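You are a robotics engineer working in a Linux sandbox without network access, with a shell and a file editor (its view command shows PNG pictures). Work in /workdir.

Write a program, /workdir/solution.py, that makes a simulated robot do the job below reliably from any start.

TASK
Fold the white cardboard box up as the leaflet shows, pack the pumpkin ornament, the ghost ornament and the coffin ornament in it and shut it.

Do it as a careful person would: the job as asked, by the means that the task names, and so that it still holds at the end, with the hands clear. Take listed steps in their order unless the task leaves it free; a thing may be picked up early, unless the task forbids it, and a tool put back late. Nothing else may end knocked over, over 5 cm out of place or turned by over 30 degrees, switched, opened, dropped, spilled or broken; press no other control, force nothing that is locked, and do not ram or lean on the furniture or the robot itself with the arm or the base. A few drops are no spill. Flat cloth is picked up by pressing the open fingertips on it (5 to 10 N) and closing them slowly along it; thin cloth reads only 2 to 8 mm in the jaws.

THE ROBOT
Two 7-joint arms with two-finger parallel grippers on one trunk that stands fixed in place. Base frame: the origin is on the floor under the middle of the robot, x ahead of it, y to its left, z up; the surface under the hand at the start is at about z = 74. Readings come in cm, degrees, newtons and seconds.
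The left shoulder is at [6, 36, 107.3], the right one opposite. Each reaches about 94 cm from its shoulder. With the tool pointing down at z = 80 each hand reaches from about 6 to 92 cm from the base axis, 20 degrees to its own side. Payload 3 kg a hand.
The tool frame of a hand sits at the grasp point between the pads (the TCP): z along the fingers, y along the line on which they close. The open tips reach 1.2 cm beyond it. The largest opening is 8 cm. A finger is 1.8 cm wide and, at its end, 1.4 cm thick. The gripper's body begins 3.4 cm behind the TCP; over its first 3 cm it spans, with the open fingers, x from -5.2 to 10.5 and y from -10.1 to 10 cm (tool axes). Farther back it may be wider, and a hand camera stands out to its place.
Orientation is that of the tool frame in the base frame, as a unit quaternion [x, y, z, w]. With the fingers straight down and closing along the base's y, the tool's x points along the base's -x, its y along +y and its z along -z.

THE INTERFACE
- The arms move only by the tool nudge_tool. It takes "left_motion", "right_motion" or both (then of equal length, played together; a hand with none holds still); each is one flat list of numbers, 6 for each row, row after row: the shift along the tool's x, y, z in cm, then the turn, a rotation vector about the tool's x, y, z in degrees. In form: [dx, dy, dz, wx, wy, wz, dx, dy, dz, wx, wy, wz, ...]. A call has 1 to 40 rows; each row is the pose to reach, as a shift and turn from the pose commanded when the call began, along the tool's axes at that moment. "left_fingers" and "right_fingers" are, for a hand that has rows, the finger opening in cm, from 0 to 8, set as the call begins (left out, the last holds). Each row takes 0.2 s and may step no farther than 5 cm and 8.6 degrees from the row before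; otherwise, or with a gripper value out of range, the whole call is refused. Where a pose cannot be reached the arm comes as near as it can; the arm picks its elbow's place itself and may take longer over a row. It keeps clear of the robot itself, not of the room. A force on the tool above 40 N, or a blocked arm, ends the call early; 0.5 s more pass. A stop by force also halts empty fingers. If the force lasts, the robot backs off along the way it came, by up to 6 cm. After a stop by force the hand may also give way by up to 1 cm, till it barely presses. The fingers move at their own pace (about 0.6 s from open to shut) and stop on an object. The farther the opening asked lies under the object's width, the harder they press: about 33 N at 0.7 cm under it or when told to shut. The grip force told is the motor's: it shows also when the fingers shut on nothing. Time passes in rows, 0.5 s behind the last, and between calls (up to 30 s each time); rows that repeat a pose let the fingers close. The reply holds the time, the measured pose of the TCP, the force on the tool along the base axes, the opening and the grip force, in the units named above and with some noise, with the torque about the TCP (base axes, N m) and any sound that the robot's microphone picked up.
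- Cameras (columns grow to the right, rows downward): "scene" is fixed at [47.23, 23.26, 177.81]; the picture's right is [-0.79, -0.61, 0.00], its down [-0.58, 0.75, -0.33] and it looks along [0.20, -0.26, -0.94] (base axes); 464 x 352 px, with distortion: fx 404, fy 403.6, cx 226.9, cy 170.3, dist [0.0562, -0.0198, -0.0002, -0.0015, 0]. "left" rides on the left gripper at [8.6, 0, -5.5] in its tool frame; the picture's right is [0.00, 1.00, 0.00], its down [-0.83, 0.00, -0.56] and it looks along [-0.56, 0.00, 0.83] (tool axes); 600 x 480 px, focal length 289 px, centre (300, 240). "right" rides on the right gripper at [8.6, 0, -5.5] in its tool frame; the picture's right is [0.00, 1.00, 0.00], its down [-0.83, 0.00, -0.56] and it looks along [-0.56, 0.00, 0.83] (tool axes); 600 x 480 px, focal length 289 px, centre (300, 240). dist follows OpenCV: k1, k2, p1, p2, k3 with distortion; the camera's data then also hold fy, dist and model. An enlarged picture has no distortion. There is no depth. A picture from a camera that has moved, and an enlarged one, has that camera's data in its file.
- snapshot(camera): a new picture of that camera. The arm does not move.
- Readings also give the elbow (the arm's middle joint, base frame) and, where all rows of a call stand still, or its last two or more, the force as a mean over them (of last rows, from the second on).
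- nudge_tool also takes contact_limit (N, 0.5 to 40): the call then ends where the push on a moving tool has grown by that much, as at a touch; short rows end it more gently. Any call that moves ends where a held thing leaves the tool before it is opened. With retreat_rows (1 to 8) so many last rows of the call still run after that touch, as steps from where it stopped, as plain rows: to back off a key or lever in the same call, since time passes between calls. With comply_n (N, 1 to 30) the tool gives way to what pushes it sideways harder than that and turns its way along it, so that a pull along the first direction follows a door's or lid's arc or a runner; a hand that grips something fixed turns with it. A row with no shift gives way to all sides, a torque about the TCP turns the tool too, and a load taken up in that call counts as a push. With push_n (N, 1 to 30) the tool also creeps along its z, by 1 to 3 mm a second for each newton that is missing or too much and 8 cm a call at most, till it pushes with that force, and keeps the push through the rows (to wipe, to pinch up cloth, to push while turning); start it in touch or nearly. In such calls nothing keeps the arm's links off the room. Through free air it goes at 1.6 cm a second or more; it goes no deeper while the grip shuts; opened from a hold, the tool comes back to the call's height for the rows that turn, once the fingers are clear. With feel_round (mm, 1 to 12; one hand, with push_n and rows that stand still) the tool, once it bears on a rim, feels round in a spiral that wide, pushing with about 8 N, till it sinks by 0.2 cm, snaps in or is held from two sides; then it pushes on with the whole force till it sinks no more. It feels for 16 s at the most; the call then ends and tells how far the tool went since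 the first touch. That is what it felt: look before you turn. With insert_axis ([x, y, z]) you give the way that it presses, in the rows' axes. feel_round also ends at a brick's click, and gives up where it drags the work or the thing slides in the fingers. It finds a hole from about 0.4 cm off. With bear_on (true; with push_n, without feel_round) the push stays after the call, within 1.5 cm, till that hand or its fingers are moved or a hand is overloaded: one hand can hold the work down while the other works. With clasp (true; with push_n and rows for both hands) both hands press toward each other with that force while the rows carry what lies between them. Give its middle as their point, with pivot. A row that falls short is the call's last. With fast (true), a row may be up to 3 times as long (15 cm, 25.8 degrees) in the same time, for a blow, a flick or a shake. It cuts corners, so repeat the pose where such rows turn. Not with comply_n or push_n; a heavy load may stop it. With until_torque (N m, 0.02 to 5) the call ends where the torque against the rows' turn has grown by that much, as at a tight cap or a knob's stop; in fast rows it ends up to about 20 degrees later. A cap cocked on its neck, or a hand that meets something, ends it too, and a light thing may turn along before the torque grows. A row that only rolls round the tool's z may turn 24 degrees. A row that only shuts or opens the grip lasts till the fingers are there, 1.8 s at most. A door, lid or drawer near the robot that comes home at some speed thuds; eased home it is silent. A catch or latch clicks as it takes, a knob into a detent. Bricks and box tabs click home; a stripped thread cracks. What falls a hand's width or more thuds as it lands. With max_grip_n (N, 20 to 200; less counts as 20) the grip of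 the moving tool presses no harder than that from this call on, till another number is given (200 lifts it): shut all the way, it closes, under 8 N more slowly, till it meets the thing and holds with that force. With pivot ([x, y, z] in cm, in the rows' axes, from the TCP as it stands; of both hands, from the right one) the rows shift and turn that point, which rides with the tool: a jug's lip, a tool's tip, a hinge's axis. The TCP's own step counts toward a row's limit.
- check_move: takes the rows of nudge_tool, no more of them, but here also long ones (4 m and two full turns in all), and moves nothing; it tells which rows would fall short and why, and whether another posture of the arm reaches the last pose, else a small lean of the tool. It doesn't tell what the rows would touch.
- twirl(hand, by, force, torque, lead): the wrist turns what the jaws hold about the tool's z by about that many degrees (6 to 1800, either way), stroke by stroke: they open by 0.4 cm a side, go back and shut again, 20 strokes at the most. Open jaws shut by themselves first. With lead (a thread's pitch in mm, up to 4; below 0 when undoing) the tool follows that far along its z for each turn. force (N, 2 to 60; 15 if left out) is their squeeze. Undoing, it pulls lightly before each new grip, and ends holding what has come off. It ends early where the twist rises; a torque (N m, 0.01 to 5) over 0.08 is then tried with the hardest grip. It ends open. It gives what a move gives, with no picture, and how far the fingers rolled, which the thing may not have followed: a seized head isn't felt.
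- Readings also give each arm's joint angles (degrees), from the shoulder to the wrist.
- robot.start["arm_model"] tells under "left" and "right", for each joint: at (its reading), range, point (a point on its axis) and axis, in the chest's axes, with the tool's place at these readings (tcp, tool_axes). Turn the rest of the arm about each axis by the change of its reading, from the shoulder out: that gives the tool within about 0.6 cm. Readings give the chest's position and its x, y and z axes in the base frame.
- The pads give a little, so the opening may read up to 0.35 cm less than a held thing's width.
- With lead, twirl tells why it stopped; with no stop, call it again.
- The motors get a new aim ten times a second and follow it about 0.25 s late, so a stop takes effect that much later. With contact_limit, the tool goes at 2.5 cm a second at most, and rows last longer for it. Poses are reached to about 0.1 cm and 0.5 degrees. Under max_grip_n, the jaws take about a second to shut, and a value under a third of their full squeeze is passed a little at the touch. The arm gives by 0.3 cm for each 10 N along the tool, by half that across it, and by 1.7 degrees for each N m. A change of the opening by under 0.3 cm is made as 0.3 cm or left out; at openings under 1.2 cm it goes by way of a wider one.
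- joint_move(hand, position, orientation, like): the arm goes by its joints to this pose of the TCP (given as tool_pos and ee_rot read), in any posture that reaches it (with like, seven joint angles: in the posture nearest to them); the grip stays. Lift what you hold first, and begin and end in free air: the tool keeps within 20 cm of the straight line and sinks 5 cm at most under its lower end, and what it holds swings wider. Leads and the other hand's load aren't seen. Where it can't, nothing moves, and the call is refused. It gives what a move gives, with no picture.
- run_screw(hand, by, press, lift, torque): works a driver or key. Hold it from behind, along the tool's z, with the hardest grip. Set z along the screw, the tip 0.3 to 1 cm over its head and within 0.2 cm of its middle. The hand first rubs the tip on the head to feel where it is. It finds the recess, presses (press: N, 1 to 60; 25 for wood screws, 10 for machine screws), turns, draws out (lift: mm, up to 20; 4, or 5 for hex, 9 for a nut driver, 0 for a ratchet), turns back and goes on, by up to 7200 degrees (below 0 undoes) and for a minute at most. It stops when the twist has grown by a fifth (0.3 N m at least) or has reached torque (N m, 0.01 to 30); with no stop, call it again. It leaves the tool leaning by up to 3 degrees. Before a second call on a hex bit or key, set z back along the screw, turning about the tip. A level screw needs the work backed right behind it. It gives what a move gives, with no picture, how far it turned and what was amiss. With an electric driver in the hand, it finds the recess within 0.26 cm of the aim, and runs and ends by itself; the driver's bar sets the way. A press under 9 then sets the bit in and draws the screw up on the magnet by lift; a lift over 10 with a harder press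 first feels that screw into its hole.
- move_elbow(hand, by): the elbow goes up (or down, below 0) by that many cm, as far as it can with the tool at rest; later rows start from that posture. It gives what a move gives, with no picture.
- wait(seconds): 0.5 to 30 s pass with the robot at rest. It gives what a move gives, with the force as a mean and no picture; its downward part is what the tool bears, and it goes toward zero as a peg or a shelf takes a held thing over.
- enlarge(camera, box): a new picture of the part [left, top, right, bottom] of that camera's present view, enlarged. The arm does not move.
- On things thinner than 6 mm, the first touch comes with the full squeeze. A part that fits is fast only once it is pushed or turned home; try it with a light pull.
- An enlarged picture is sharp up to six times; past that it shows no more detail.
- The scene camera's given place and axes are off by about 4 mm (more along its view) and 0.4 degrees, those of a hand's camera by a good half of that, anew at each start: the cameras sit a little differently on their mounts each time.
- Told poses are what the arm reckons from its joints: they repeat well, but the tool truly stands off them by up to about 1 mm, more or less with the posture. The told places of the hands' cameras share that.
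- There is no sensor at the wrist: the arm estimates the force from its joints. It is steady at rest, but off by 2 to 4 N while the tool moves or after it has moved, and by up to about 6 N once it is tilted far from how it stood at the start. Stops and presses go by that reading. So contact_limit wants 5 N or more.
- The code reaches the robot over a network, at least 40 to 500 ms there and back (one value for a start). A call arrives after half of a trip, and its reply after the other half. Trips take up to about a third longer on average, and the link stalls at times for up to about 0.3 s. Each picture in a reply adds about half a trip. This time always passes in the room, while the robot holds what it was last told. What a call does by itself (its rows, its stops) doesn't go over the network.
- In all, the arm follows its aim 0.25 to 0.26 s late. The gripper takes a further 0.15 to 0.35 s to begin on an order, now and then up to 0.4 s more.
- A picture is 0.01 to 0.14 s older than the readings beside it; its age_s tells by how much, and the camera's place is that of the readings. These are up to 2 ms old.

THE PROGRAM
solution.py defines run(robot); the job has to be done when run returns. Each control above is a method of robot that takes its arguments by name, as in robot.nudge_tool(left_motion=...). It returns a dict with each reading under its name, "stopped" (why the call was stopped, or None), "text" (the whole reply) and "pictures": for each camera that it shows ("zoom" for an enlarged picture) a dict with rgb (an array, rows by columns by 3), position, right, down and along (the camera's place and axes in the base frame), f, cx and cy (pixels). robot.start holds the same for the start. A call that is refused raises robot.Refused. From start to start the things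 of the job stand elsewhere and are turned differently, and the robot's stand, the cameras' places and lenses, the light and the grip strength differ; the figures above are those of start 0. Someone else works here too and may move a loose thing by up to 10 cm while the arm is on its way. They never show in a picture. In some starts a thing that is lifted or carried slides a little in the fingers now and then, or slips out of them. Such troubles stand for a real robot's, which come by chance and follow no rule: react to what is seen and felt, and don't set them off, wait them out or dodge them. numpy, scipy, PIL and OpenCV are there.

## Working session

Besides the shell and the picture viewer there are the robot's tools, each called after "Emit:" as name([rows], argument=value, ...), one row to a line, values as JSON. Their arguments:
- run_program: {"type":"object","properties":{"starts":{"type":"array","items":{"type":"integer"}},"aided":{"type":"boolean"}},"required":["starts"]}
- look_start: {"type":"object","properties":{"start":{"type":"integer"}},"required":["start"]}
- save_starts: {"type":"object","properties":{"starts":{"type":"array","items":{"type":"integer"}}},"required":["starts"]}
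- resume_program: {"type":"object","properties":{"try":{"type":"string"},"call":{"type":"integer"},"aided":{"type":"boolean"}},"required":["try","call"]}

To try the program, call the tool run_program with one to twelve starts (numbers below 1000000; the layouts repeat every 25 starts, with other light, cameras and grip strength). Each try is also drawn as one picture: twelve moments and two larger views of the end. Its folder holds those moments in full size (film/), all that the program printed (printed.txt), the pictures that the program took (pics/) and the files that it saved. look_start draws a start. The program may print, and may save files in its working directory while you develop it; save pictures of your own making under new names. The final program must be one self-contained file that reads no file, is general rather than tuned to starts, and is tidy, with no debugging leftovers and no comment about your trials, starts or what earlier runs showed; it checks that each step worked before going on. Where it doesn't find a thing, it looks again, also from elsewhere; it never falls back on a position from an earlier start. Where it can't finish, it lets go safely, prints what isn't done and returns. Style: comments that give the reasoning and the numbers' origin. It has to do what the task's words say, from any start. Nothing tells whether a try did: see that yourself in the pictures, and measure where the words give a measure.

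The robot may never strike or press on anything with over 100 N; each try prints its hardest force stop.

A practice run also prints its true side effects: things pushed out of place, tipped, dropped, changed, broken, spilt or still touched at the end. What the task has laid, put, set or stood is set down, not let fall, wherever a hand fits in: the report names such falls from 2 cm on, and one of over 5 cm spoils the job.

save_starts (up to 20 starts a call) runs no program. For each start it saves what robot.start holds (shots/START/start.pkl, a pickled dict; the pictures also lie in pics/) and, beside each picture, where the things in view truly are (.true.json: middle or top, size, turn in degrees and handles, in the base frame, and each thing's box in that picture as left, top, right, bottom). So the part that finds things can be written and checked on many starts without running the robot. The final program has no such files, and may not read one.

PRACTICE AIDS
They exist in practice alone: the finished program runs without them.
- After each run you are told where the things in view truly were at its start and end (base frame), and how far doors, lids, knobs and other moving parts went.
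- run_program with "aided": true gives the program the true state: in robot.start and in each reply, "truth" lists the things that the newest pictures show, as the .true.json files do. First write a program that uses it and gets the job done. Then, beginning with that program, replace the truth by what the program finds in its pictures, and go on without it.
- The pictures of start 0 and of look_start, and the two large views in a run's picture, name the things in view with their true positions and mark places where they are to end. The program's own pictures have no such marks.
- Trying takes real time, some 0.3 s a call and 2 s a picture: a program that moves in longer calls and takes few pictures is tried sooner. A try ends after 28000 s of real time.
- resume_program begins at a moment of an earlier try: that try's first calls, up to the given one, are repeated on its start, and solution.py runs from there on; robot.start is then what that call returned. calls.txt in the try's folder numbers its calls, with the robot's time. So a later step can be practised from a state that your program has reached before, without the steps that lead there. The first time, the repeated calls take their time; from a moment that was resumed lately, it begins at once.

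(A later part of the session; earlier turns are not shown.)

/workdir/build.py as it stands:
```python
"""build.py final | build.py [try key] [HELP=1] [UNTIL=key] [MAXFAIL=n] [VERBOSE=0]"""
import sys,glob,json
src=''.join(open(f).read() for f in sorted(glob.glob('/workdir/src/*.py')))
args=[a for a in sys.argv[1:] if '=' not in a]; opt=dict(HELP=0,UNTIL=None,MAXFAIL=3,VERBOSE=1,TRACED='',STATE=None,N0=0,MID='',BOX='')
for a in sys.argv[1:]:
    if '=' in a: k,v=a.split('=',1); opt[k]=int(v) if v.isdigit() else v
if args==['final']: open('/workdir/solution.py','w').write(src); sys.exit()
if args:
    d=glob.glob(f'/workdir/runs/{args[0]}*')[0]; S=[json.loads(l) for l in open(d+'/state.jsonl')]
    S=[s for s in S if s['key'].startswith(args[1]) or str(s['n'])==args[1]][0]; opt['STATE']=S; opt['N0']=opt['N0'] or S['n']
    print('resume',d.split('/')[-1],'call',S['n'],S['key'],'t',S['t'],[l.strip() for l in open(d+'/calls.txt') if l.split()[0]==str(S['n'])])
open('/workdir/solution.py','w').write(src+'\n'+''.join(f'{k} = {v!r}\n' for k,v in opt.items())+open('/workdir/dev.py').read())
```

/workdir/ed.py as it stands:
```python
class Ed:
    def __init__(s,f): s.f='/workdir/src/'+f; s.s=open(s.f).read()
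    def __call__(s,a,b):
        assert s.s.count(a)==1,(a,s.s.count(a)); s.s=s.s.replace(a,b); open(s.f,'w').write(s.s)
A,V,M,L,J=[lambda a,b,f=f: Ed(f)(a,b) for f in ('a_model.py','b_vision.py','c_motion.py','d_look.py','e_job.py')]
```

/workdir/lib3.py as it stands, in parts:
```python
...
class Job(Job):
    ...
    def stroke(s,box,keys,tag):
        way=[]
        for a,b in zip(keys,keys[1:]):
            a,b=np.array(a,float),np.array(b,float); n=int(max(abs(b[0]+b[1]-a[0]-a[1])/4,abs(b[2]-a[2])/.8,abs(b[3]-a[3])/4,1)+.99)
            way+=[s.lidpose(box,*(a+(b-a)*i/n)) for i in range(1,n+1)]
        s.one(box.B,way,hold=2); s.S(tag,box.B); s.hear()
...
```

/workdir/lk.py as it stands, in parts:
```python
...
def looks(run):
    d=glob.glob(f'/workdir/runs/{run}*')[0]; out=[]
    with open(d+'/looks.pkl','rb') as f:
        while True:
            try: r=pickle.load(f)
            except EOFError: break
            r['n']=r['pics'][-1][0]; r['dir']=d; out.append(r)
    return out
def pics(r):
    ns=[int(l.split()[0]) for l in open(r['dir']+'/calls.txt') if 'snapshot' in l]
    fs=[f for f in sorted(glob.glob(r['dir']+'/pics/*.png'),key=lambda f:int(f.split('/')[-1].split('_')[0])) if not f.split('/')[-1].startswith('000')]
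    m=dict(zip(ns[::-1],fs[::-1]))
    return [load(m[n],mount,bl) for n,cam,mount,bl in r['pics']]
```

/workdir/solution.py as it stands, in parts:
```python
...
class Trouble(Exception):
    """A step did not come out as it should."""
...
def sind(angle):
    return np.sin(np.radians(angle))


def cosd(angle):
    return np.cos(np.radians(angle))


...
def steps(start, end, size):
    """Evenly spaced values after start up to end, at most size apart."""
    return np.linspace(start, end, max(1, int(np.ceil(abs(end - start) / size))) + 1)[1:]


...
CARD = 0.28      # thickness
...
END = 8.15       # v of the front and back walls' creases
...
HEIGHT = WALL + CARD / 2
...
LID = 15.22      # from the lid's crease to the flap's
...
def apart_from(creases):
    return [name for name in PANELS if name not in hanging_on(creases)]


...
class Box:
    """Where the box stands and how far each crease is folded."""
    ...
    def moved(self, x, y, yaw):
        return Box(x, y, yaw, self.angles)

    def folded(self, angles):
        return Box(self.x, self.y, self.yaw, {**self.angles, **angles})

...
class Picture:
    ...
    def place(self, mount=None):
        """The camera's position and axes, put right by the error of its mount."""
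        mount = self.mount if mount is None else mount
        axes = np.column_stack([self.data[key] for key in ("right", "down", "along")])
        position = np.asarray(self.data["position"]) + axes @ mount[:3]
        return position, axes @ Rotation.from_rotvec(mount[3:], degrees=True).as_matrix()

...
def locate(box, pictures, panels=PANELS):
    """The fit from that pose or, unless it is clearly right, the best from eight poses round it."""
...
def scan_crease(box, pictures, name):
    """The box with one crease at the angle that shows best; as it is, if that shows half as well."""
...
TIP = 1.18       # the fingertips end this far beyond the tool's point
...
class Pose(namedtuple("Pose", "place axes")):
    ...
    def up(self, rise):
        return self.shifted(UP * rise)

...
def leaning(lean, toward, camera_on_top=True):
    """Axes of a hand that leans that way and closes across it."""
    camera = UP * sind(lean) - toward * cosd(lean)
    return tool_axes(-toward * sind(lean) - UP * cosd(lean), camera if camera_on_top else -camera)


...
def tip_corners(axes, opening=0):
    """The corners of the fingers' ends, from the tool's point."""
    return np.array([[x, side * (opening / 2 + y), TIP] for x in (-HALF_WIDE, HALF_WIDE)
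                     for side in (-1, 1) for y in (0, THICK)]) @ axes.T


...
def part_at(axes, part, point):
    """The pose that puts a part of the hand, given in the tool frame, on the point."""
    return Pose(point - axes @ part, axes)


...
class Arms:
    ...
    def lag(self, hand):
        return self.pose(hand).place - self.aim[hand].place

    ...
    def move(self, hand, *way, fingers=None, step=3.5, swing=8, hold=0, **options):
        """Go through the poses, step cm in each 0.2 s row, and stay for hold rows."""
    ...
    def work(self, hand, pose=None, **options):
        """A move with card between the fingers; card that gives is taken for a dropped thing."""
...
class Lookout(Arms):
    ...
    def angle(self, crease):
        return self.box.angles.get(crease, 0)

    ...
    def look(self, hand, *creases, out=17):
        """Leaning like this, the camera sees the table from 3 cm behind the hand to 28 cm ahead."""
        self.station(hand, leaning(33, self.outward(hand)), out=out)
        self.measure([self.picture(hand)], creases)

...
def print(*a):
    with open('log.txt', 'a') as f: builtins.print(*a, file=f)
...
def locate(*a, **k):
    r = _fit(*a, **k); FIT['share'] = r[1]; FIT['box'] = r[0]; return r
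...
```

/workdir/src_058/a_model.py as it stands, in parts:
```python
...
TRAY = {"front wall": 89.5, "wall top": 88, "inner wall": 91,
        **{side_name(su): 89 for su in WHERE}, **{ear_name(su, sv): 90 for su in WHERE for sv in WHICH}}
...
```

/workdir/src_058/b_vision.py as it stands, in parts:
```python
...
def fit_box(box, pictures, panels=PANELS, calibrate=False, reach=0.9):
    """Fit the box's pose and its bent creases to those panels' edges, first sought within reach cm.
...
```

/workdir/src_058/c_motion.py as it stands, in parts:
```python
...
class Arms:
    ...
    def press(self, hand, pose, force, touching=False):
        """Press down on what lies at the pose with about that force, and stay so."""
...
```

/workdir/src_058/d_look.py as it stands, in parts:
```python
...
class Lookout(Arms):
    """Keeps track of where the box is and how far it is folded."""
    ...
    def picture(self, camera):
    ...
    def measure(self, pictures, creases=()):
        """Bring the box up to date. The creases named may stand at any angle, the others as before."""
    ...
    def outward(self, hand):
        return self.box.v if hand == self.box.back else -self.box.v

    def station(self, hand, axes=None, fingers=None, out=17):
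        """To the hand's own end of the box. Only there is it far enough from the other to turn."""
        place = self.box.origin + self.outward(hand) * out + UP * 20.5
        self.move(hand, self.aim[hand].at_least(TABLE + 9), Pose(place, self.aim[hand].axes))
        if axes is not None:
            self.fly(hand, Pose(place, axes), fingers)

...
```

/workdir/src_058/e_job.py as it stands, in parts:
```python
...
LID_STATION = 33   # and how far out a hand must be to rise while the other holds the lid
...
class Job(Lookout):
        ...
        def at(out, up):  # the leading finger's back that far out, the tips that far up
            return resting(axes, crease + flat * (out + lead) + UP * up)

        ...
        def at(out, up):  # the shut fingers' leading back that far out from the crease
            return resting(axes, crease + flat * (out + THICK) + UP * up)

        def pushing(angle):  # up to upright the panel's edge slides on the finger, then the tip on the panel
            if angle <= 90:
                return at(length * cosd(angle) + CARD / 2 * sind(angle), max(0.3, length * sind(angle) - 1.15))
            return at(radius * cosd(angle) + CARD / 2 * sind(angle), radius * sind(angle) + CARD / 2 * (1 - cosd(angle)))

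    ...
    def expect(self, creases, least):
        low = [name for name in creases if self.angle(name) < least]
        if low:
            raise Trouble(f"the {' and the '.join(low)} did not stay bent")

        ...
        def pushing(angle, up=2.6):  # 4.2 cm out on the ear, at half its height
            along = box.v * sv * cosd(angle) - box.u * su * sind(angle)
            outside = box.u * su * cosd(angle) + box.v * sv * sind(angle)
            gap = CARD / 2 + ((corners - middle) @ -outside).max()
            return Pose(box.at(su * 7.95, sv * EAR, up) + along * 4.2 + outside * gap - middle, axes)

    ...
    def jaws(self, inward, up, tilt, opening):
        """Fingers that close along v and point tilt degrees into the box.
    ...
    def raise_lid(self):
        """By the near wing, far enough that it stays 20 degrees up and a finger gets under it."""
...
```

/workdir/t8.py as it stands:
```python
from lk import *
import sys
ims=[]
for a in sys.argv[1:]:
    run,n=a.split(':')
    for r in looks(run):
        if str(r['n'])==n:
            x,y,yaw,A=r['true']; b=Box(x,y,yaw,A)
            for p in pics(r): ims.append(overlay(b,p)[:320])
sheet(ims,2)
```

```bash
cd /workdir && cat > p1.py <<'E'
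from ed import *
M('''    def work(self, hand, pose=None, **options):
        """A move with card between the fingers; card that gives is taken for a dropped thing."""
        pose = pose or self.aim[hand]
        for _ in range(3):
            try:
                return self.move(hand, pose, **options)
            except Dropped:
                pass
''','''    def work(self, hand, *way, **options):
        """A move with card between the fingers; card that gives is taken for a dropped thing."""
        way = way or [self.aim[hand]]
        for _ in range(3):
            try:
                return self.move(hand, *way, **options)
            except Dropped:
                way = way[-1:]
''')
M('''        self.move(hand, here.up(0.2), here.up(1.5), step=0.4)''','''        self.work(hand, here.up(0.2), here.up(1.5), step=0.4)''')
L('''        box = self.box
        if creases:
            rough, share = locate(box, pictures, apart_from(creases))
            box = rough if share > GOOD_FIT else box
        for crease in creases:
            box = scan_crease(box, pictures, crease)
        box, share = locate(box, pictures)
        if share < GOOD_FIT:
''','''        starts, fits = [self.box], []
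        if creases:  # the other panels show whether the box has moved, but so few can also mislead
            starts.append(locate(self.box, pictures, apart_from(creases))[0])
        for box in starts[::-1]:
            for crease in creases:
                box = scan_crease(box, pictures, crease)
            fits.append(locate(box, pictures))
            if fits[-1][1] > CLEAR_FIT:
                break
        box, share = max(fits, key=lambda fit: fit[1])
        if share < GOOD_FIT:
''')
L('''GOOD_FIT = 0.55  # share of the box's edges found in place; a right fit has 0.8 or more
''','')
V('''FINGER_ROW = 310  # a hand's own fingers fill its camera's picture from this row down
''','''FINGER_ROW = 310  # a hand's own fingers fill its camera's picture from this row down
# Shares of the box's edges that a fit finds in place. Shade and the hands hide up to a third of them.
GOOD_FIT, CLEAR_FIT = 0.55, 0.8
''')
V('''        if share > 0.8:
            break''','''        if share > CLEAR_FIT:
            break''')
A('''# Where the three creases of the front wall come to rest after each stroke, as long as it isn't locked.
FRONT_SHAPES = {stroke: dict(zip(("front wall", "wall top", "inner wall"), angles)) for stroke, angles in
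                (("lifted", (0, 7, 0)), ("raised", (51, 32, 3)), ("rolled", (52, 48, 58)))}
''','''# Where the three creases at each end of the box come to rest after each stroke.
FRONT_SHAPES = {stroke: dict(zip(("front wall", "wall top", "inner wall"), angles)) for stroke, angles in
                (("lifted", (0, 7, 0)), ("raised", (51, 32, 3)), ("rolled", (52, 48, 58)))}
BACK_SHAPES = {stroke: dict(zip(("back wall", "lid", "flap"), angles)) for stroke, angles in
               (("raised", (21, 0, 62)), ("swung", (48, 46, 62)), ("shut", (88, 92, 87)))}
''')
V('''    shapes = [box] + [box.folded(shape) for shape in FRONT_SHAPES.values() if name == "front wall"]
''','''    known = {"front wall": FRONT_SHAPES, "back wall": BACK_SHAPES}.get(name, {})
    shapes = [box] + [box.folded(shape) for shape in known.values()]
''')
J('''        self.work(hand, fingers=2.4, hold=3)
        self.move(hand, self.aim[hand].up(6))
''','''        self.work(hand, fingers=2.4, hold=3)
        self.move(hand, self.aim[hand].up(6))
        self.box = box.folded(BACK_SHAPES["raised"])
        self.look(hand, "back wall", out=LID_STATION)
        self.expect(["back wall"], 15)
''')
J('''                self.raise_lid()
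                self.look(back, "back wall", out=LID_STATION)
                self.expect(["back wall"], 15)
''','''                self.raise_lid()
''')
J('''        start = pushing(*keys[0])
''','''        if self.angle("lid") > 30:  # once bent, it would give first and bring the wings down on the back ears
            keys = np.array([(self.angle("back wall") - 8, self.angle("lid"), 1.5, 42), (90, 50, 1.5, 35), keys[-1]])
        start = pushing(*keys[0])
''')
J('''        crease = part_at(leaning(28, box.v, camera_on_top=False), [0.55, 0, TIP], box.at(0, 8.22, 5.17))
''','''        self.box = box.folded(BACK_SHAPES["swung"])
        crease = part_at(leaning(28, box.v, camera_on_top=False), [0.55, 0, TIP], box.at(0, 8.22, 5.17))
''')
J('''        self.move(hand, *(self.jaws(*cupping(lid)) for lid in steps(153, 167, 1)), hold=1)
''','''        for first in (153, 160, 160, 160):
            self.move(hand, *(self.jaws(*cupping(lid)) for lid in steps(first - 1, 167, 1)), hold=1)
            if self.lag(hand)[2] < 0.27:
                break
            # The flap has landed on the wall's top, so the box stands a little further off.
            self.move(hand, self.jaws(*cupping(160)), step=0.4)
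            self.box = box.moved(*self.box.at(0, 0.3, 0)[:2], box.yaw)
        else:
            raise Trouble("the flap does not pass the front wall")
''')
J('''        self.box = self.box.folded({"back wall": 88, "lid": 92, "flap": 87})
''','''        self.box = self.box.folded(BACK_SHAPES["shut"])
''')
E
python3 p1.py && sed -i 's/for lid in steps(first - 1, 167, 1))/for lid in range(first, 168))/' src/e_job.py && python3 build.py final && cat > t20.py <<'E'
from solution import *
def ray(a): return np.array([cosd(a),sind(a)])
def cupping(lid,f=103):
    hinge, flap = np.array([2 * END + 0.3, HEIGHT]), lid + f
    upper = hinge + (LID - 2) * ray(lid) + CARD / 2 * ray(lid - 90)
    span = upper - (hinge + LID * ray(lid) + 2 * ray(flap) + CARD / 2 * ray(flap - 90))
    return *upper, np.degrees(np.arctan2(span[1], span[0])), np.linalg.norm(span)
class J: box=Box(60,20,180)
for f in (103,107):
  for l in (153,160,167):
    p=Job.jaws(J,*cupping(l,f)); c=p.place+tip_corners(p.axes,cupping(l,f)[3]); lo=c[c[:,2].argmin()]
    print(f,l,np.round(cupping(l,f),2),np.round(p.place[2]-74,2),'low corner inward',round(28.15-lo[1],2),'z',round(lo[2]-74,2))
E
python3 t20.py; cat lk.py | head -40; cat t16.py
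```

```text
103 153 [ 4.88 11.18 24.5   2.71] 11.69 low corner inward 1.16 z 9.48
103 160 [ 4.23  9.7  31.5   2.71] 10.0 low corner inward 0.74 z 7.57
103 167 [ 3.75  8.16 38.5   2.71] 8.24 low corner inward 0.55 z 5.61
107 153 [ 4.88 11.18 26.5   2.6 ] 11.65 low corner inward 1.32 z 9.4
107 160 [ 4.23  9.7  33.5   2.6 ] 9.97 low corner inward 0.9 z 7.5
107 167 [ 3.75  8.16 40.5   2.6 ] 8.21 low corner inward 0.72 z 5.57
from vis import *
def looks(run):
    d=glob.glob(f'/workdir/runs/{run}*')[0]; out=[]
    with open(d+'/looks.pkl','rb') as f:
        while True:
            try: r=pickle.load(f)
            except EOFError: break
            r['n']=r['pics'][-1][0]; r['dir']=d; out.append(r)
    return out
def pics(r):
    ns=[int(l.split()[0]) for l in open(r['dir']+'/calls.txt') if 'snapshot' in l]
    fs=[f for f in sorted(glob.glob(r['dir']+'/pics/*.png'),key=lambda f:int(f.split('/')[-1].split('_')[0])) if not f.split('/')[-1].startswith('000')]
    m=dict(zip(ns[::-1],fs[::-1]))
    return [load(m[n],mount,bl) for n,cam,mount,bl in r['pics']]
from t12 import *
for run in sys.argv[1:]:
    LL=looks(run)
    for i,r in enumerate(LL):
        if len(r['pics'])!=2 or i==0: continue
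        n=r['pics'][0][0]; ns=[int(l.split()[0]) for l in open(r['dir']+'/calls.txt') if 'snapshot' in l]; sn=max(k for k in ns if k<n)
        mounts={cam:m for _,cam,m,_ in LL[0]['pics']}
        sc=pics(dict(dir=r['dir'],pics=[(sn,'scene',mounts['scene'],LL[0]['pics'][-1][3])]))[0]
        x,y,yaw,A=r['true']; last=Box(x+1,y-1,yaw+3,r['prior'][3]); cr=r['creases']
        b=search_box(sc,last,cr); f,s=fit_box(b,[sc],apart_from(cr),reach=1.5)
        J=Lookout.__new__(Lookout); J.box=f
        try: J.measure(pics(r),cr); e=''
        except Trouble as t: e=t
        print(run,n,np.round([b.x-x,b.y-y,wrapped(b.yaw-yaw)],1),np.round([f.x-x,f.y-y,wrapped(f.yaw-yaw)],1),f'{s:.2f}',np.round([J.box.x-x,J.box.y-y],2),{c:(round(J.angle(c)),round(A.get(c,-1))) for c in cr},e)
```

```bash
cd /workdir && sed -i 's/if self.lag(hand)\[2\] < 0.27:/if self.lag(hand)[2] < 0.3:/' src/e_job.py && cat > t21.py <<'E'
# measure() on recorded looks that name creases
from t12 import *
import multiprocessing as mp, time
def one(run):
    out=[]; n=0; tm=0
    for i,r in enumerate(looks(run)):
        if not r['true'] or i==0 or not r['creases']: continue
        x,y,yaw,A=r['true']; b=Box(*r['prior']); cr=r['creases']
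        tests=[b]
        if cr==['back wall']: tests=[b.folded(BACK_SHAPES['raised'])]; A={**A,'back wall':21}
        if 'lid' in cr and len(cr)==3: tests=[b,b.folded(BACK_SHAPES['swung']),b.folded(BACK_SHAPES['raised'])]
        for b in tests:
            J=Lookout.__new__(Lookout); J.box=b; n+=1; t0=time.process_time()
            try: J.measure(pics(r),cr)
            except Trouble as t: out.append(f"{r['n']}:FAIL"); continue
            tm=max(tm,time.process_time()-t0)
            e=np.hypot(J.box.x-x,J.box.y-y)
            if e>0.27: out.append(f"{r['n']}:e{e:.2f}")
            for c in cr:
                if c in A and abs(J.angle(c)-A[c])>9: out.append(f"{r['n']}:{c}={J.angle(c):.0f}/{A[c]:.0f}")
    return run,n,out,tm
with mp.Pool(2) as p:
    for run,n,out,tm in p.imap(one,[r[5:] for a in sys.argv[1:] for r in sorted(glob.glob(f'runs/{a}*'))]): print(run[9:],n,f'{tm:.0f}s',*out,flush=True)
E
head -12 t12.py vis.py | cut -c1-200; (OMP_NUM_THREADS=1 timeout 1500 python3 t21.py 058 > t21.out 2>&1 &) ; sleep 2; python3 build.py 058_start126 shut VERBOSE=0 TRACED=tuck_flap
```

```text
==> t12.py <==
from lk import *
import re,sys
exec(open('/workdir/src/c_motion.py').read()+open('/workdir/src/d_look.py').read())
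def orn_looks(run):
    d=glob.glob(f'/workdir/runs/{run}*')[0]; out=[]
    L=looks(run); mount=[m for r in L for n,cam,m,bl in r['pics'] if cam=='right'][-1]
    for l in open(d+'/log.txt'):
        m=re.search(r'\[(\d+)\] (ghost|coffin|pumpkin) s(-?\d\.\d+) \[(.*?)\] (-?\d+)(?: \[(.*?)\] (\S+) (\S+))?',l)
        if m and m[6]:
            p=pics(dict(dir=d,pics=[(int(m[1]),'right',mount,())]))[0]
            out.append((int(m[1]),m[2],float(m[3]),np.array(m[6].split(','),float),float(m[7]),p))
    return out

==> vis.py <==
import json,pickle,glob,time,numpy as np
exec(open('/workdir/src/a_model.py').read()+open('/workdir/src/b_vision.py').read())
from PIL import Image
np.set_printoptions(precision=2,suppress=True,linewidth=160)
def load(f,mount=np.zeros(6),blockers=()):
    d=json.load(open(f[:-4]+'.json')); d['rgb']=np.array(Image.open(f).convert('RGB'))
    return Picture(f[:-4].split('_')[-1],d,mount,blockers)
def truth0(s):
    T={}
    for f in glob.glob(f'/workdir/shots/{s}/**/*.true.json',recursive=True):
        d=json.load(open(f)); d=d['things'] if isinstance(d,dict) else d
        for t in d: T[t['name']]=t
resume 058_start126 call 485 shut[] t 969.8 ['485 970.0 s snapshot']
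```

Emit:
resume_program(try="058_start126", call=485, aided=true)

```text
start 126: the program ran to its end; ended at 1115 s after 64 calls; force stops 0; side effects: none; picture: runs/059_start126/film.png
truly, at the start (base frame, cm): white cardboard box middle [73.7, 24.6, 74.1], turned 161.0 degrees; pumpkin ornament middle [60.8, -23.4, 75.8], turned -72.0 degrees; white cardboard box inside top [73.7, 24.4, 74.3], turned 161.0 degrees; ghost ornament middle [69.0, -20.7, 75.8], turned -72.0 degrees; coffin ornament middle [77.4, -18.0, 75.8], turned -72.0 degrees; white cardboard box right back ear middle [60.7, 17.8, 74.1], turned to 0.0 degrees (shut 90.0, open 0.0); white cardboard box right lid wing middle [58.3, 7.6, 74.1], turned to 0.0 degrees (shut 90.0, open 0.0); ornament board middle [69.0, -20.7, 74.4], turned -72.0 degrees; white cardboard box right side middle [64.1, 27.9, 74.1], turned to -0.0 degrees (shut 90.0, open 0.0); white cardboard box lid flap middle [63.8, -4.1, 74.1], turned to 0.0 degrees (shut 90.0, open 0.0); white cardboard box back wall middle [70.3, 14.5, 74.1], turned to -0.0 degrees (shut 90.0, open 0.0); white cardboard box lid middle [67.0, 5.0, 74.1], turned to 0.0 degrees (shut 90.0, open 0.0); white cardboard box right front ear middle [67.7, 38.0, 74.1], turned to -0.0 degrees (shut 90.0, open 0.0); pumpkin lid middle [78.6, -36.5, 77.7], turned -90.0 degrees; white cardboard box left back ear middle [79.8, 11.3, 74.1], turned to 0.0 degrees (shut 90.0, open 0.0); white cardboard box left lid wing middle [75.5, 1.7, 74.1], turned to 0.0 degrees (shut 90.0, open 0.0)
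truly, at the end (base frame, cm): white cardboard box middle [58.9, 18.4, 74.1], turned 180.0 degrees; white cardboard box inside top [58.9, 18.2, 74.3], turned 180.0 degrees; ghost ornament middle [62.1, 15.8, 75.2], turned -89.0 degrees; coffin ornament middle [55.9, 15.9, 75.2], turned -89.0 degrees; white cardboard box right front ear middle [54.2, 26.2, 76.6], turned to 89.6 degrees (shut 90.0, open 0.0); white cardboard box wall top middle [58.9, 26.2, 79.1], turned to 87.7 degrees (shut 90.0, open 0.0); white cardboard box front wall middle [58.9, 26.6, 76.6], turned to 89.4 degrees (shut 90.0, open 0.0); white cardboard box inner wall middle [58.9, 25.8, 76.7], turned to 91.4 degrees (shut 90.0, open 0.0); white cardboard box lid flap middle [58.9, 25.4, 76.5], turned to 85.1 degrees (shut 90.0, open 0.0); white cardboard box right side middle [51.2, 18.4, 76.6], turned to 89.6 degrees (shut 90.0, open 0.0); white cardboard box right lid wing middle [51.7, 18.0, 76.9], turned to 89.7 degrees (shut 90.0, open 0.0); white cardboard box left front ear middle [63.7, 26.2, 76.6], turned to 89.6 degrees (shut 90.0, open 0.0); white cardboard box lid middle [58.9, 17.7, 78.8], turned to 94.6 degrees (shut 90.0, open 0.0); white cardboard box right back ear middle [53.9, 10.6, 76.6], turned to 89.5 degrees (shut 90.0, open 0.0); folded orange t-shirt middle [70.6, 54.6, 77.1], turned -89.0 degrees; white cardboard box left lid wing middle [65.9, 17.9, 76.9], turned to 94.1 degrees (shut 90.0, open 0.0)
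truly, parts that move: white cardboard box right back ear turns from 90 (shut) to 0 (open) degrees: 0 at the start, -14.7 to 160.9 on the way, 89.5 at the end; white cardboard box right lid wing turns from 90 (shut) to 0 (open) degrees: 0 at the start, 0 to 162.8 on the way, 89.7 at the end; white cardboard box right side turns from 90 (shut) to 0 (open) degrees: -0 at the start, -0 to 143.1 on the way, 89.6 at the end; white cardboard box lid flap turns from 90 (shut) to 0 (open) degrees: 0 at the start, 0 to 111 on the way, 85.1 at the end; white cardboard box back wall turns from 90 (shut) to 0 (open) degrees: -0 at the start, -0.3 to 90.5 on the way, 87.6 at the end; white cardboard box lid turns from 90 (shut) to 0 (open) degrees: 0 at the start, -0.8 to 94.6 on the way, 94.6 at the end; white cardboard box right front ear turns from 90 (shut) to 0 (open) degrees: -0 at the start, -14.4 to 160 on the way, 89.6 at the end; white cardboard box left back ear turns from 90 (shut) to 0 (open) degrees: 0 at the start, -13.2 to 154.8 on the way, 89.5 at the end
```

```bash
cd /workdir && cut -c1-170 runs/059_start126/log.txt; cat t21.out; ls runs | tail -3
```

```text
== [485] shut[] t970
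  [493] press lag[0.18 0.15 0.53] F16 FW=90 WT=87 IW=92 flap=63 FS=89 FFE=90 FBE=88 NS=89 NFE=90 NBE=92
  [497] look r s0.90 (59.0,18.9,180) e[ 0.02 -0.02 -0.06]
  [509] look r s0.77 (58.9,19.0,180) e[-0.05  0.24 -0.23] BW=22/21
  [509] raise_lid off[ 0.1 -0.2] BW=21
  [522] press lag[0.22 0.1  0.91] F19 off[ 0.1 -0.2] BW=84 lid=68 fw=96 NBE=89
  [522] swing_lid_over off[ 0.1 -0.2]
    [524] FBE=89 nw=90 l w4.97 g0 z15.64 F2,0
    [525]  l w2.75 g0 z14.40 F2,0
    [526] lid=71 flap=89 l w2.78 g1 z11.69 F3,1
    [527] off[-0.  -0.4] BW=86 lid=79 fw=95 l w2.89 g6 z8.77 F2,12
    [529] lid=83 flap=95 l w2.7 g1 z8.28 F5,-1
    [530] flap=92 l w5.51 g0 z7.85 F2,-0
  [532] press_lid_home off[-0.  -0.2] lid=94 flap=85
  [541] look r s0.90 (58.8,18.3,179) e[-0.11 -0.12 -0.56] fw=99/94 lid=92/95
The box is folded, packed and shut.
end [549] t1115 box(59,18,-180) FW=89 BW=88 lid=95 flap=85 fw=94 nw=90
125 10 7s
126 18 11s 236:e1.37 236:front wall=33/51 603:FAIL 603:FAIL 629:FAIL 629:FAIL
135 10 7s 236:e1.00 236:front wall=64/51
136 10 7s
137 11 7s
139 10 8s 237:e0.27
153 10 8s
155 10 8s
157 10 7s
188 10 7s
195 10 6s
197 11 7s
058_start195
058_start197
059_start126
```

```bash
cd /workdir && cat > t22.py <<'E'
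from t12 import *
import multiprocessing as mp
def one(run):
    o=[]
    for r in looks(run):
        if r['creases']!=['front wall'] or r['prior'][3].get('front wall',0)!=51 or not r['true']: continue
        x,y,yaw,A=r['true']; b=Box(*r['prior']); P=pics(r)
        f=lambda b,s:f"({b.x-x:.1f},{b.y-y:.1f}) s{s:.2f} FW{b.angles['front wall']:.0f}"
        d,ds=fit_box(b,P,apart_from(['front wall'])); rough,s=locate(b,P,apart_from(['front wall']))
        o.append(f"{run[9:]} {r['n']} prior({b.x-x:.1f},{b.y-y:.1f}) part {f(d,ds)} rough {f(rough,s)} -> {f(*locate(scan_crease(rough,P,'front wall'),P))} | direct {f(*fit_box(b,P))} loc {f(*locate(b,P))}")
    return o
with mp.Pool(2) as p:
    for o in p.imap(one,[r[5:] for r in sorted(glob.glob('runs/058*'))]): print(*o,sep='\n')
E
OMP_NUM_THREADS=1 python3 t22.py; python3 t8.py 058_start126:236 058_start197:237
```

```text
125 236 prior(-0.1,0.1) part (0.1,-0.1) s0.78 FW51 rough (0.1,-0.1) s0.78 FW51 -> (0.0,-0.1) s0.76 FW50 | direct (0.0,-0.1) s0.77 FW50 loc (0.0,-0.1) s0.77 FW50
126 236 prior(-0.1,0.1) part (0.1,-0.1) s0.00 FW51 rough (0.1,-1.0) s0.57 FW51 -> (0.2,-1.4) s0.64 FW33 | direct (0.0,-0.1) s0.59 FW51 loc (0.0,-0.1) s0.59 FW51
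135 236 prior(-0.1,0.3) part (-0.0,0.1) s0.56 FW51 rough (-0.0,0.1) s0.56 FW51 -> (-0.0,0.1) s0.59 FW51 | direct (-0.1,0.0) s0.61 FW54 loc (-0.1,0.0) s0.61 FW54
136 235 prior(-0.0,0.1) part (0.0,-0.1) s0.72 FW51 rough (0.0,-0.1) s0.72 FW51 -> (0.0,-0.1) s0.75 FW50 | direct (0.0,-0.1) s0.75 FW50 loc (0.0,-0.1) s0.75 FW50
137 236 prior(-0.1,0.1) part (0.0,-0.1) s0.78 FW51 rough (0.0,-0.1) s0.78 FW51 -> (0.0,-0.1) s0.77 FW50 | direct (0.0,-0.1) s0.78 FW50 loc (0.0,-0.1) s0.78 FW50
139 237 prior(-0.1,-0.1) part (-0.0,-0.3) s0.65 FW51 rough (-0.0,-0.3) s0.65 FW51 -> (-0.1,-0.3) s0.68 FW50 | direct (-0.1,-0.3) s0.70 FW50 loc (-0.1,-0.3) s0.70 FW50
153 240 prior(-0.1,0.1) part (-0.0,-0.1) s0.69 FW51 rough (-0.0,-0.1) s0.69 FW51 -> (0.0,-0.1) s0.74 FW50 | direct (0.0,-0.1) s0.75 FW51 loc (0.0,-0.1) s0.75 FW51
155 234 prior(-0.2,0.1) part (-0.0,-0.1) s0.72 FW51 rough (-0.0,-0.1) s0.72 FW51 -> (-0.1,-0.2) s0.75 FW50 | direct (-0.1,-0.1) s0.75 FW50 loc (-0.1,-0.1) s0.75 FW50
157 234 prior(0.0,0.1) part (0.1,0.6) s0.00 FW51 rough (0.1,-0.8) s0.52 FW51 -> (-1.5,-1.0) s0.54 FW36 | direct (0.1,0.1) s0.59 FW52 loc (0.1,0.1) s0.59 FW52
188 234 prior(-0.1,-0.2) part (-0.0,0.1) s0.69 FW51 rough (-0.0,0.1) s0.69 FW51 -> (-0.0,0.1) s0.72 FW50 | direct (-0.0,0.1) s0.71 FW50 loc (-0.0,0.1) s0.71 FW50
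195 236 prior(0.1,-0.3) part (0.2,-0.0) s0.72 FW51 rough (0.2,-0.0) s0.72 FW51 -> (0.1,-0.1) s0.78 FW49 | direct (0.1,-0.1) s0.78 FW49 loc (0.1,-0.1) s0.78 FW49
197 237 prior(-0.0,-0.1) part (0.0,-0.2) s0.53 FW51 rough (0.1,0.9) s0.59 FW51 -> (-1.2,0.4) s0.35 FW37 | direct (0.0,0.1) s0.64 FW51 loc (0.0,0.1) s0.64 FW51
```

View /workdir/v/a.png

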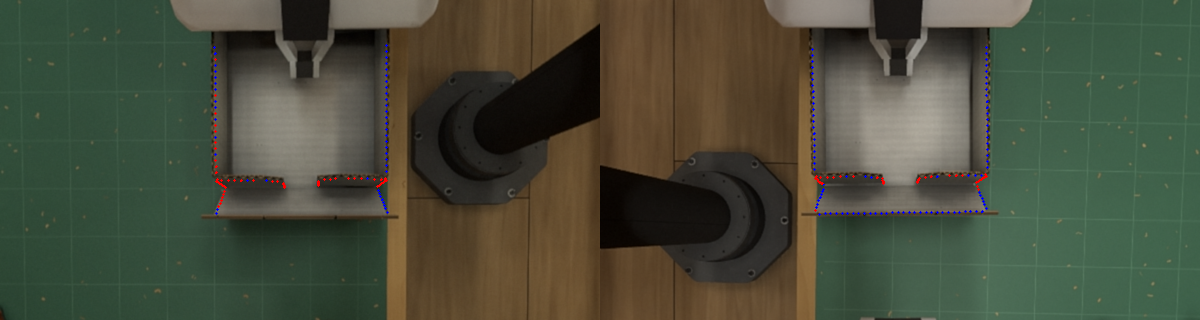

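```bash
cd /workdir && cat > p2.py <<'E'
from ed import *
L('''        starts, fits = [self.box], []
        if creases:  # the other panels show whether the box has moved, but so few can also mislead
            starts.append(locate(self.box, pictures, apart_from(creases))[0])
        for box in starts[::-1]:
            for crease in creases:
                box = scan_crease(box, pictures, crease)
            fits.append(locate(box, pictures))
            if fits[-1][1] > CLEAR_FIT:
                break
        box, share = max(fits, key=lambda fit: fit[1])
        if share < GOOD_FIT:
''','''        box = self.box
        if creases:
            rough, share = locate(box, pictures, apart_from(creases))
            box = rough if share > GOOD_FIT else box
        for crease in creases:
            box = scan_crease(box, pictures, crease)
        box, share = locate(box, pictures)
        if share < GOOD_FIT:
''')
L('''    def look(self, hand, *creases, out=17):
        """Leaning like this, the camera sees the table from 3 cm behind the hand to 28 cm ahead."""
        self.station(hand, leaning(33, self.outward(hand)), out=out)
        self.measure([self.picture(hand)], creases)
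''','''    def view(self, hand, out=17):
        """Leaning like this, the camera sees the table from 3 cm behind the hand to 28 cm ahead."""
        self.station(hand, leaning(33, self.outward(hand)), out=out)
        return [self.picture(hand)]

    def look(self, hand, *creases, out=17):
        self.measure(self.view(hand, out), creases)
''')
E
python3 p2.py; sed -n '/def raise_front_wall/,/def roll_front_wall/p' src/e_job.py | tail -8
cat > t23.py <<'E'
from t12 import *
import multiprocessing as mp
def one(run):
    o=[run[9:]]; LL=looks(run)
    for i,r in enumerate(LL):
        if r['creases']!=['front wall'] or r['prior'][3].get('front wall',0)!=51 or not r['true']: continue
        for q in (r,LL[i-1]):
            b=Box(*q['prior']).folded(FRONT_SHAPES['raised']); P=pics(q)
            o.append([round(scan_crease(b.moved(b.x+dx,b.y+dy,b.yaw),P,'front wall').angles['front wall']) for dx,dy in ((0,0),(0,.3),(0,-.3))])
    return o
with mp.Pool(2) as p:
    for o in p.imap(one,[r[5:] for r in sorted(glob.glob('runs/058*'))]): print(*o)
for r in looks('058_start126'):
    if len(r['creases'])==3 and 'lid' in r['creases']:
        x,y,yaw,A=r['true']; P=pics(r); b=Box(*r['prior']); cr=r['creases']
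        print(r['n'],'prior',np.round([b.x-x,b.y-y],1),{c:round(b.angles.get(c,0)) for c in cr},'true',{c:A[c] for c in cr},'true share %.2f'%fit_box(Box(x,y,yaw,A),P)[1])
        for s in ('raised','swung'):
            bb=b.folded(BACK_SHAPES[s]); ro,sh=locate(bb,P,apart_from(cr)); 
            for c in cr: ro=scan_crease(ro,P,c)
            f,sf=locate(ro,P); print('  ',s,'%.2f'%sh,np.round([ro.x-x,ro.y-y],1),[round(ro.angles[c]) for c in cr],'%.2f'%sf,[round(f.angles[c]) for c in cr])
E
OMP_NUM_THREADS=1 python3 t23.py; python3 t8.py 058_start126:559 058_start126:607
```

```text
        self.wait(3)
        self.move(hand, tip(1.2, 7.6), tip(2.6, 7.3), tip(3.6, 6.2), step=0.5, hold=6)
        self.move(hand, tip(1, 8), tip(-3, 9), tip(-7, 10), step=1.2, hold=1)
        self.box = box.folded(FRONT_SHAPES["raised"])
        self.look(hand, "front wall")
        self.expect(["front wall"], 30)

    def roll_front_wall(self):
125 [51, 51, 51] [0, 0, 0]
126 [51, 57, 51] [18, 21, 15]
135 [57, 60, 51] [21, 21, 12]
136 [51, 57, 51] [0, 0, 0]
137 [51, 51, 51] [21, 24, 81]
139 [51, 57, 51] [0, 0, 0]
153 [51, 57, 51] [15, 18, 15]
155 [51, 57, 51] [18, 21, 15]
157 [51, 57, 51] [15, 0, 15]
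188 [51, 51, 60] [0, 0, 0]
195 [51, 51, 57] [0, 0, 0]
197 [51, 51, 57] [0, 0, 0]
555 prior [ 0.1 -0.1] {'back wall': 22, 'lid': 0, 'flap': 67} true {'back wall': 49.1, 'lid': 46.5, 'flap': 62.9} true share 0.76
   raised 0.61 [ 0.1 -0.1] [51, 46, 60] 0.74 [49, 48, 59]
   swung 0.84 [ 0.1 -0.1] [48, 48, 62] 0.75 [49, 47, 62]
603 prior [ 0.1 -0.1] {'back wall': 78, 'lid': 0, 'flap': 67} true {'back wall': 48.4, 'lid': 46.1, 'flap': 62.8} true share 0.69
   raised 0.60 [ 0.1 -0.1] [93, 92, 60] 0.44 [97, 92, 60]
   swung 0.84 [ 0.1 -0.1] [48, 46, 62] 0.75 [49, 46, 62]
629 prior [-0.2 -0.1] {'back wall': 78, 'lid': 0, 'flap': 67} true {'back wall': 48.4, 'lid': 46.1, 'flap': 62.8} true share 0.68
   raised 0.57 [-0.2 -0.1] [93, 92, 60] 0.50 [97, 95, 60]
   swung 0.76 [-0.2 -0.1] [48, 46, 62] 0.69 [49, 46, 63]Traceback (most recent call last):
  File "/workdir/t8.py", line 10, in <module>
    sheet(ims,2)
    ~~~~~^^^^^^^
  File "/workdir/vis.py", line 20, in sheet
    H=max(i.shape[0] for i in ims); W=max(i.shape[1] for i in ims); n=-(-len(ims)//cols); o=np.zeros((H*n,W*cols,3),np.uint8)
ValueError: max() iterable argument is empty
```

```bash
cd /workdir && cat > p3.py <<'E'
from ed import *
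L('''        box = self.box
        if creases:
            rough, share = locate(box, pictures, apart_from(creases))
            box = rough if share > GOOD_FIT else box
        for crease in creases:
            box = scan_crease(box, pictures, crease)
        box, share = locate(box, pictures)
        if share < GOOD_FIT:
''','''        box, share = refit(self.box, pictures, creases)
        for shape in (*FRONT_SHAPES.values(), *BACK_SHAPES.values()):
            if share < CLEAR_FIT and set(shape) <= set(creases):  # a whole end may have sprung to another shape
                other = refit(self.box.folded(shape), pictures, creases)
                if other[1] > share + 0.1:
                    box, share = other
        if share < GOOD_FIT:
''')
V('''    known = {"front wall": FRONT_SHAPES, "back wall": BACK_SHAPES}.get(name, {})
    shapes = [box] + [box.folded(shape) for shape in known.values()]
''','''    shapes = [box] + [box.folded(shape) for shape in FRONT_SHAPES.values() if name == "front wall"]
''')
V('''trials[np.argmax(supports)]

''','''trials[np.argmax(supports)]


def refit(box, pictures, creases):
    """Like locate, but those creases may stand at any angle."""
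    if creases:
        rough, share = locate(box, pictures, apart_from(creases))
        box = rough if share > GOOD_FIT else box
    for crease in creases:
        box = scan_crease(box, pictures, crease)
    return locate(box, pictures)

''')
J('''        self.box = box.folded(FRONT_SHAPES["raised"])
        self.look(hand, "front wall")
        self.expect(["front wall"], 30)
''','''        self.box = box.folded(FRONT_SHAPES["raised"])
        # The other palm pins the box and hides most of it, so only the angle is taken from this picture.
        if scan_crease(self.box, self.view(hand), "front wall").angles["front wall"] < 35:
            raise Trouble("the front wall did not stay up")
''')
J('''self.look(back, "lid", out=12)''','''self.look(back, *BACK_SHAPES["shut"], out=12)''')
E
python3 p3.py; cat > t21.py <<'E'
# measure() on recorded looks that name creases
from t12 import *
import multiprocessing as mp, time
def one(run):
    out=[]; n=0; tm=0
    for i,r in enumerate(looks(run)):
        if not r['true'] or i==0 or not r['creases']: continue
        x,y,yaw,A=r['true']; b=Box(*r['prior']); cr=r['creases']
        if cr==['back wall']: tests=[b.folded(BACK_SHAPES['raised'])]; A={**A,'back wall':21}
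        elif cr==['lid']:
            if r['pics'][0][1]!=b.back: continue
            cr=list(BACK_SHAPES['shut']); tests=[b]
        elif 'lid' in cr: tests=[b.folded(s) for s in BACK_SHAPES.values()]
        elif 'inner wall' in cr: tests=[b]+[b.folded(s) for s in (TRAY,*FRONT_SHAPES.values())]
        else: continue
        for k,b in enumerate(tests):
            J=Lookout.__new__(Lookout); J.box=b; n+=1; t0=time.process_time()
            try: J.measure(pics(r),cr)
            except Trouble as t: out.append(f"{r['n']}.{k}:FAIL"); continue
            tm=max(tm,time.process_time()-t0)
            e=np.hypot(J.box.x-x,J.box.y-y)
            if e>0.27: out.append(f"{r['n']}.{k}:e{e:.2f}")
            for c in cr:
                if c in A and abs(J.angle(c)-A[c])>9: out.append(f"{r['n']}.{k}:{c}={J.angle(c):.0f}/{A[c]:.0f}")
            if len(tests)==1 and len(cr)==3: out.append('sum%.0f'%(J.angle('back wall')+J.angle('lid')))
    return run,n,out,tm
with mp.Pool(2) as p:
    for run,n,out,tm in p.imap(one,[r[5:] for a in sys.argv[1:] for r in sorted(glob.glob(f'runs/{a}*'))]): print(run[9:],n,f'{tm:.0f}s',*out,flush=True)
E
OMP_NUM_THREADS=1 timeout 570 python3 t21.py 058 057_start11[24] 057_start1[67]
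```

```text
125 2 2s 538.0:flap=36/85 sum180
126 10 23s
135 2 13s 539.0:flap=36/86 sum180
136 2 2s 533.0:flap=36/85 sum180
137 7 7s 594.0:flap=36/87 sum181
139 2 2s 540.0:flap=36/86 sum181
153 2 10s 552.0:flap=36/87 sum180
155 2 2s 552.0:flap=36/85 sum180
157 2 2s 541.0:flap=38/85 sum180
188 2 2s 528.0:flap=36/86 sum180
195 2 2s 527.0:flap=36/85 sum181
197 7 20s 261.1:front wall=30/51 261.1:wall top=93/33 261.1:inner wall=92/3 261.2:inner wall=49/3 261.4:inner wall=49/3 587.0:flap=38/86 sum180
112 0 0s
114 4 24s 661.0:flap=60/85 661.1:flap=60/85 661.2:flap=60/85
163 0 0s
170 15 8s
172 1 2s
```

```bash
cd /workdir && python3 build.py 058_start126 shut VERBOSE=0 MID=tuck_flap,press_lid_home TRACED=swing_lid_over
```

```text
resume 058_start126 call 485 shut[] t 969.8 ['485 970.0 s snapshot']
```

Emit:
resume_program(try="058_start126", call=485, aided=true)

```text
start 126: the program ran to its end; ended at 1333 s after 164 calls; force stops 0; side effects: order box roll is still touched; picture: runs/060_start126/film.png
truly, at the start (base frame, cm): white cardboard box middle [73.7, 24.6, 74.1], turned 161.0 degrees; pumpkin ornament middle [60.8, -23.4, 75.8], turned -72.0 degrees; white cardboard box inside top [73.7, 24.4, 74.3], turned 161.0 degrees; ghost ornament middle [69.0, -20.7, 75.8], turned -72.0 degrees; coffin ornament middle [77.4, -18.0, 75.8], turned -72.0 degrees; white cardboard box right back ear middle [60.7, 17.8, 74.1], turned to 0.0 degrees (shut 90.0, open 0.0); white cardboard box right lid wing middle [58.3, 7.6, 74.1], turned to 0.0 degrees (shut 90.0, open 0.0); ornament board middle [69.0, -20.7, 74.4], turned -72.0 degrees; white cardboard box right side middle [64.1, 27.9, 74.1], turned to -0.0 degrees (shut 90.0, open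 0.0); white cardboard box lid flap middle [63.8, -4.1, 74.1], turned to 0.0 degrees (shut 90.0, open 0.0); white cardboard box back wall middle [70.3, 14.5, 74.1], turned to -0.0 degrees (shut 90.0, open 0.0); white cardboard box lid middle [67.0, 5.0, 74.1], turned to 0.0 degrees (shut 90.0, open 0.0); white cardboard box right front ear middle [67.7, 38.0, 74.1], turned to -0.0 degrees (shut 90.0, open 0.0); pumpkin lid middle [78.6, -36.5, 77.7], turned -90.0 degrees; white cardboard box left back ear middle [79.8, 11.3, 74.1], turned to 0.0 degrees (shut 90.0, open 0.0); white cardboard box left lid wing middle [75.5, 1.7, 74.1], turned to 0.0 degrees (shut 90.0, open 0.0)
truly, at the end (base frame, cm): white cardboard box middle [59.0, 21.3, 74.1], turned 180.0 degrees; pumpkin ornament middle [58.2, 24.2, 75.2], turned -2.0 degrees; white cardboard box inside top [59.0, 21.2, 74.3], turned 180.0 degrees; ghost ornament middle [62.3, 18.8, 75.2], turned -88.0 degrees; coffin ornament middle [56.0, 18.9, 75.2], turned -89.0 degrees; white cardboard box wall top middle [59.1, 29.1, 79.1], turned to 87.4 degrees (shut 90.0, open 0.0); white cardboard box front wall middle [59.1, 29.5, 76.6], turned to 89.9 degrees (shut 90.0, open 0.0); white cardboard box inner wall middle [59.1, 28.8, 76.7], turned to 91.7 degrees (shut 90.0, open 0.0); white cardboard box right side middle [51.3, 21.3, 76.6], turned to 89.1 degrees (shut 90.0, open 0.0); white cardboard box left side middle [66.7, 21.3, 76.6], turned to 89.1 degrees (shut 90.0, open 0.0); white cardboard box right back ear middle [54.1, 13.5, 76.6], turned to 89.4 degrees (shut 90.0, open 0.0); white cardboard box left back ear middle [63.9, 13.4, 76.6], turned to 88.9 degrees (shut 90.0, open 0.0); white cardboard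 box back wall middle [59.0, 11.5, 76.0], turned to 47.5 degrees (shut 90.0, open 0.0); white cardboard box left lid wing middle [66.0, 11.0, 85.9], turned to 96.4 degrees (shut 90.0, open 0.0); white cardboard box right lid wing middle [51.8, 11.0, 85.9], turned to 89.5 degrees (shut 90.0, open 0.0); white cardboard box lid middle [59.0, 9.2, 85.4], turned to 37.4 degrees (shut 90.0, open 0.0)
truly, parts that move: white cardboard box right back ear turns from 90 (shut) to 0 (open) degrees: 0 at the start, 0 to 91.8 on the way, 89.4 at the end; white cardboard box right lid wing turns from 90 (shut) to 0 (open) degrees: 0 at the start, 0 to 95.8 on the way, 89.5 at the end; white cardboard box right side turns from 90 (shut) to 0 (open) degrees: -0 at the start, -0 to 89.1 on the way, 89.1 at the end; white cardboard box lid flap turns from 90 (shut) to 0 (open) degrees: 0 at the start, 0 to 62.6 on the way, 62.1 at the end; white cardboard box back wall turns from 90 (shut) to 0 (open) degrees: -0 at the start, -0 to 90.5 on the way, 47.5 at the end; white cardboard box lid turns from 90 (shut) to 0 (open) degrees: 0 at the start, -0.7 to 68 on the way, 37.4 at the end; white cardboard box right front ear turns from 90 (shut) to 0 (open) degrees: -0 at the start, -0 to 89.7 on the way, 89.6 at the end; white cardboard box left back ear turns from 90 (shut) to 0 (open) degrees: 0 at the start, 0 to 90.1 on the way, 88.9 at the end
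```

```bash
cd /workdir && tail -n +14 runs/060_start126/log.txt | cut -c1-190
```

```text
    [520] BW=87 lid=65 FBE=89 r w0.0 g22 z6.72 F0,11
    [521] BW=85 lid=67 r w0.0 g22 z6.69 F-0,14
    [522] BW=84 lid=68 NBE=91 r w0.0 g22 z6.67 F-1,18
  [532] look r s0.42 (57.5,17.2,180) e[-1.5  -4.08 -0.15] flap=45/62 BW=85/48 lid=93/37 11s
Trying to shut the lid: the box is not where it should be
   at measure < measure < measure < look < shut off[0.1 2.5] BW=48 lid=37 FFE=90 {'l': array([58.96, 35.79, 94.5 ]), 'r': array([58.95,  6.74, 94.52])}
  [558] look l s0.81 (59.1,21.3,180) e[ 0.08 -0.04 -0.34] flap=63/62 BW=48/48 lid=39/37
== [558] shut[] t1131
  [569] look r s0.00 (59.0,21.2,180) e[-0.01 -0.1  -0.44]
Trying to shut the lid: the box is not where it should be
   at measure < measure < measure < look < shut  {'l': array([59.26, 29.66, 80.71]), 'r': array([ 58.89, -11.76,  94.48])}
  [597] look l s0.42 (59.1,21.2,180) e[ 0.14 -0.07 -0.36] flap=87/62 BW=97/48 lid=81/37 19s
== [597] shut[] t1209
  [609] look r s0.00 (59.0,21.2,180) e[-0.05 -0.06 -0.43]
Trying to shut the lid: the box is not where it should be
   at measure < measure < measure < look < shut  {'l': array([59.08, 29.68, 80.68]), 'r': array([ 58.86, -11.73,  94.5 ])}
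  [637] look l s0.85 (59.1,21.2,180) e[ 0.1  -0.06 -0.41] flap=63/62 BW=48/48 lid=39/37
== [637] shut[] t1304
  [649] look r s0.00 (58.9,21.2,180) e[-0.08 -0.12 -0.26]
Trying to shut the lid: the box is not where it should be
   at measure < measure < measure < look < shut  {'l': array([59.1 , 29.66, 80.69]), 'r': array([ 58.83, -11.76,  94.53])}
dev stop
end [649] t1333 box(59,21,-180) FW=90 BW=48 lid=37 flap=62 fw=96 nw=90
```

```bash
cd /workdir && cat > p4.py <<'E'
from ed import *
J('''            self.look(back, out=LID_STATION)
            if self.angle("back wall") < 18:
                self.raise_lid()
''','''            if self.angle("back wall") < 18:
                self.look(back, out=LID_STATION)
                self.raise_lid()
''')
J('''self.angle("lid"), 1.5, 42), (90, 50, 1.5, 35)''','''self.angle("lid"), 1.5, 45), (90, 50, 1.5, 35)''')
J('''        self.box = box.folded(BACK_SHAPES["swung"])
        crease = part_at(''','''        crease = part_at(''')
J('''        self.press(hand, crease, 20, touching=True)
''','''        self.press(hand, crease, 20, touching=True)
        self.box = box.folded(BACK_SHAPES["swung"])
''')
A('("swung", (48, 46, 62))','("swung", (48, 41, 62))')
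J('''hinge, flap = np.array([2 * END + 0.3, HEIGHT]), lid + 103''','''hinge, flap = np.array([2 * END + 0.3, HEIGHT]), lid + 106''')
E
python3 p4.py; python3 build.py 060_start126 558 VERBOSE=0 TRACED=swing_lid_over
```

```text
resume 060_start126 call 558 shut[] t 1130.8 ['558 1130.8 s joint_move']
```

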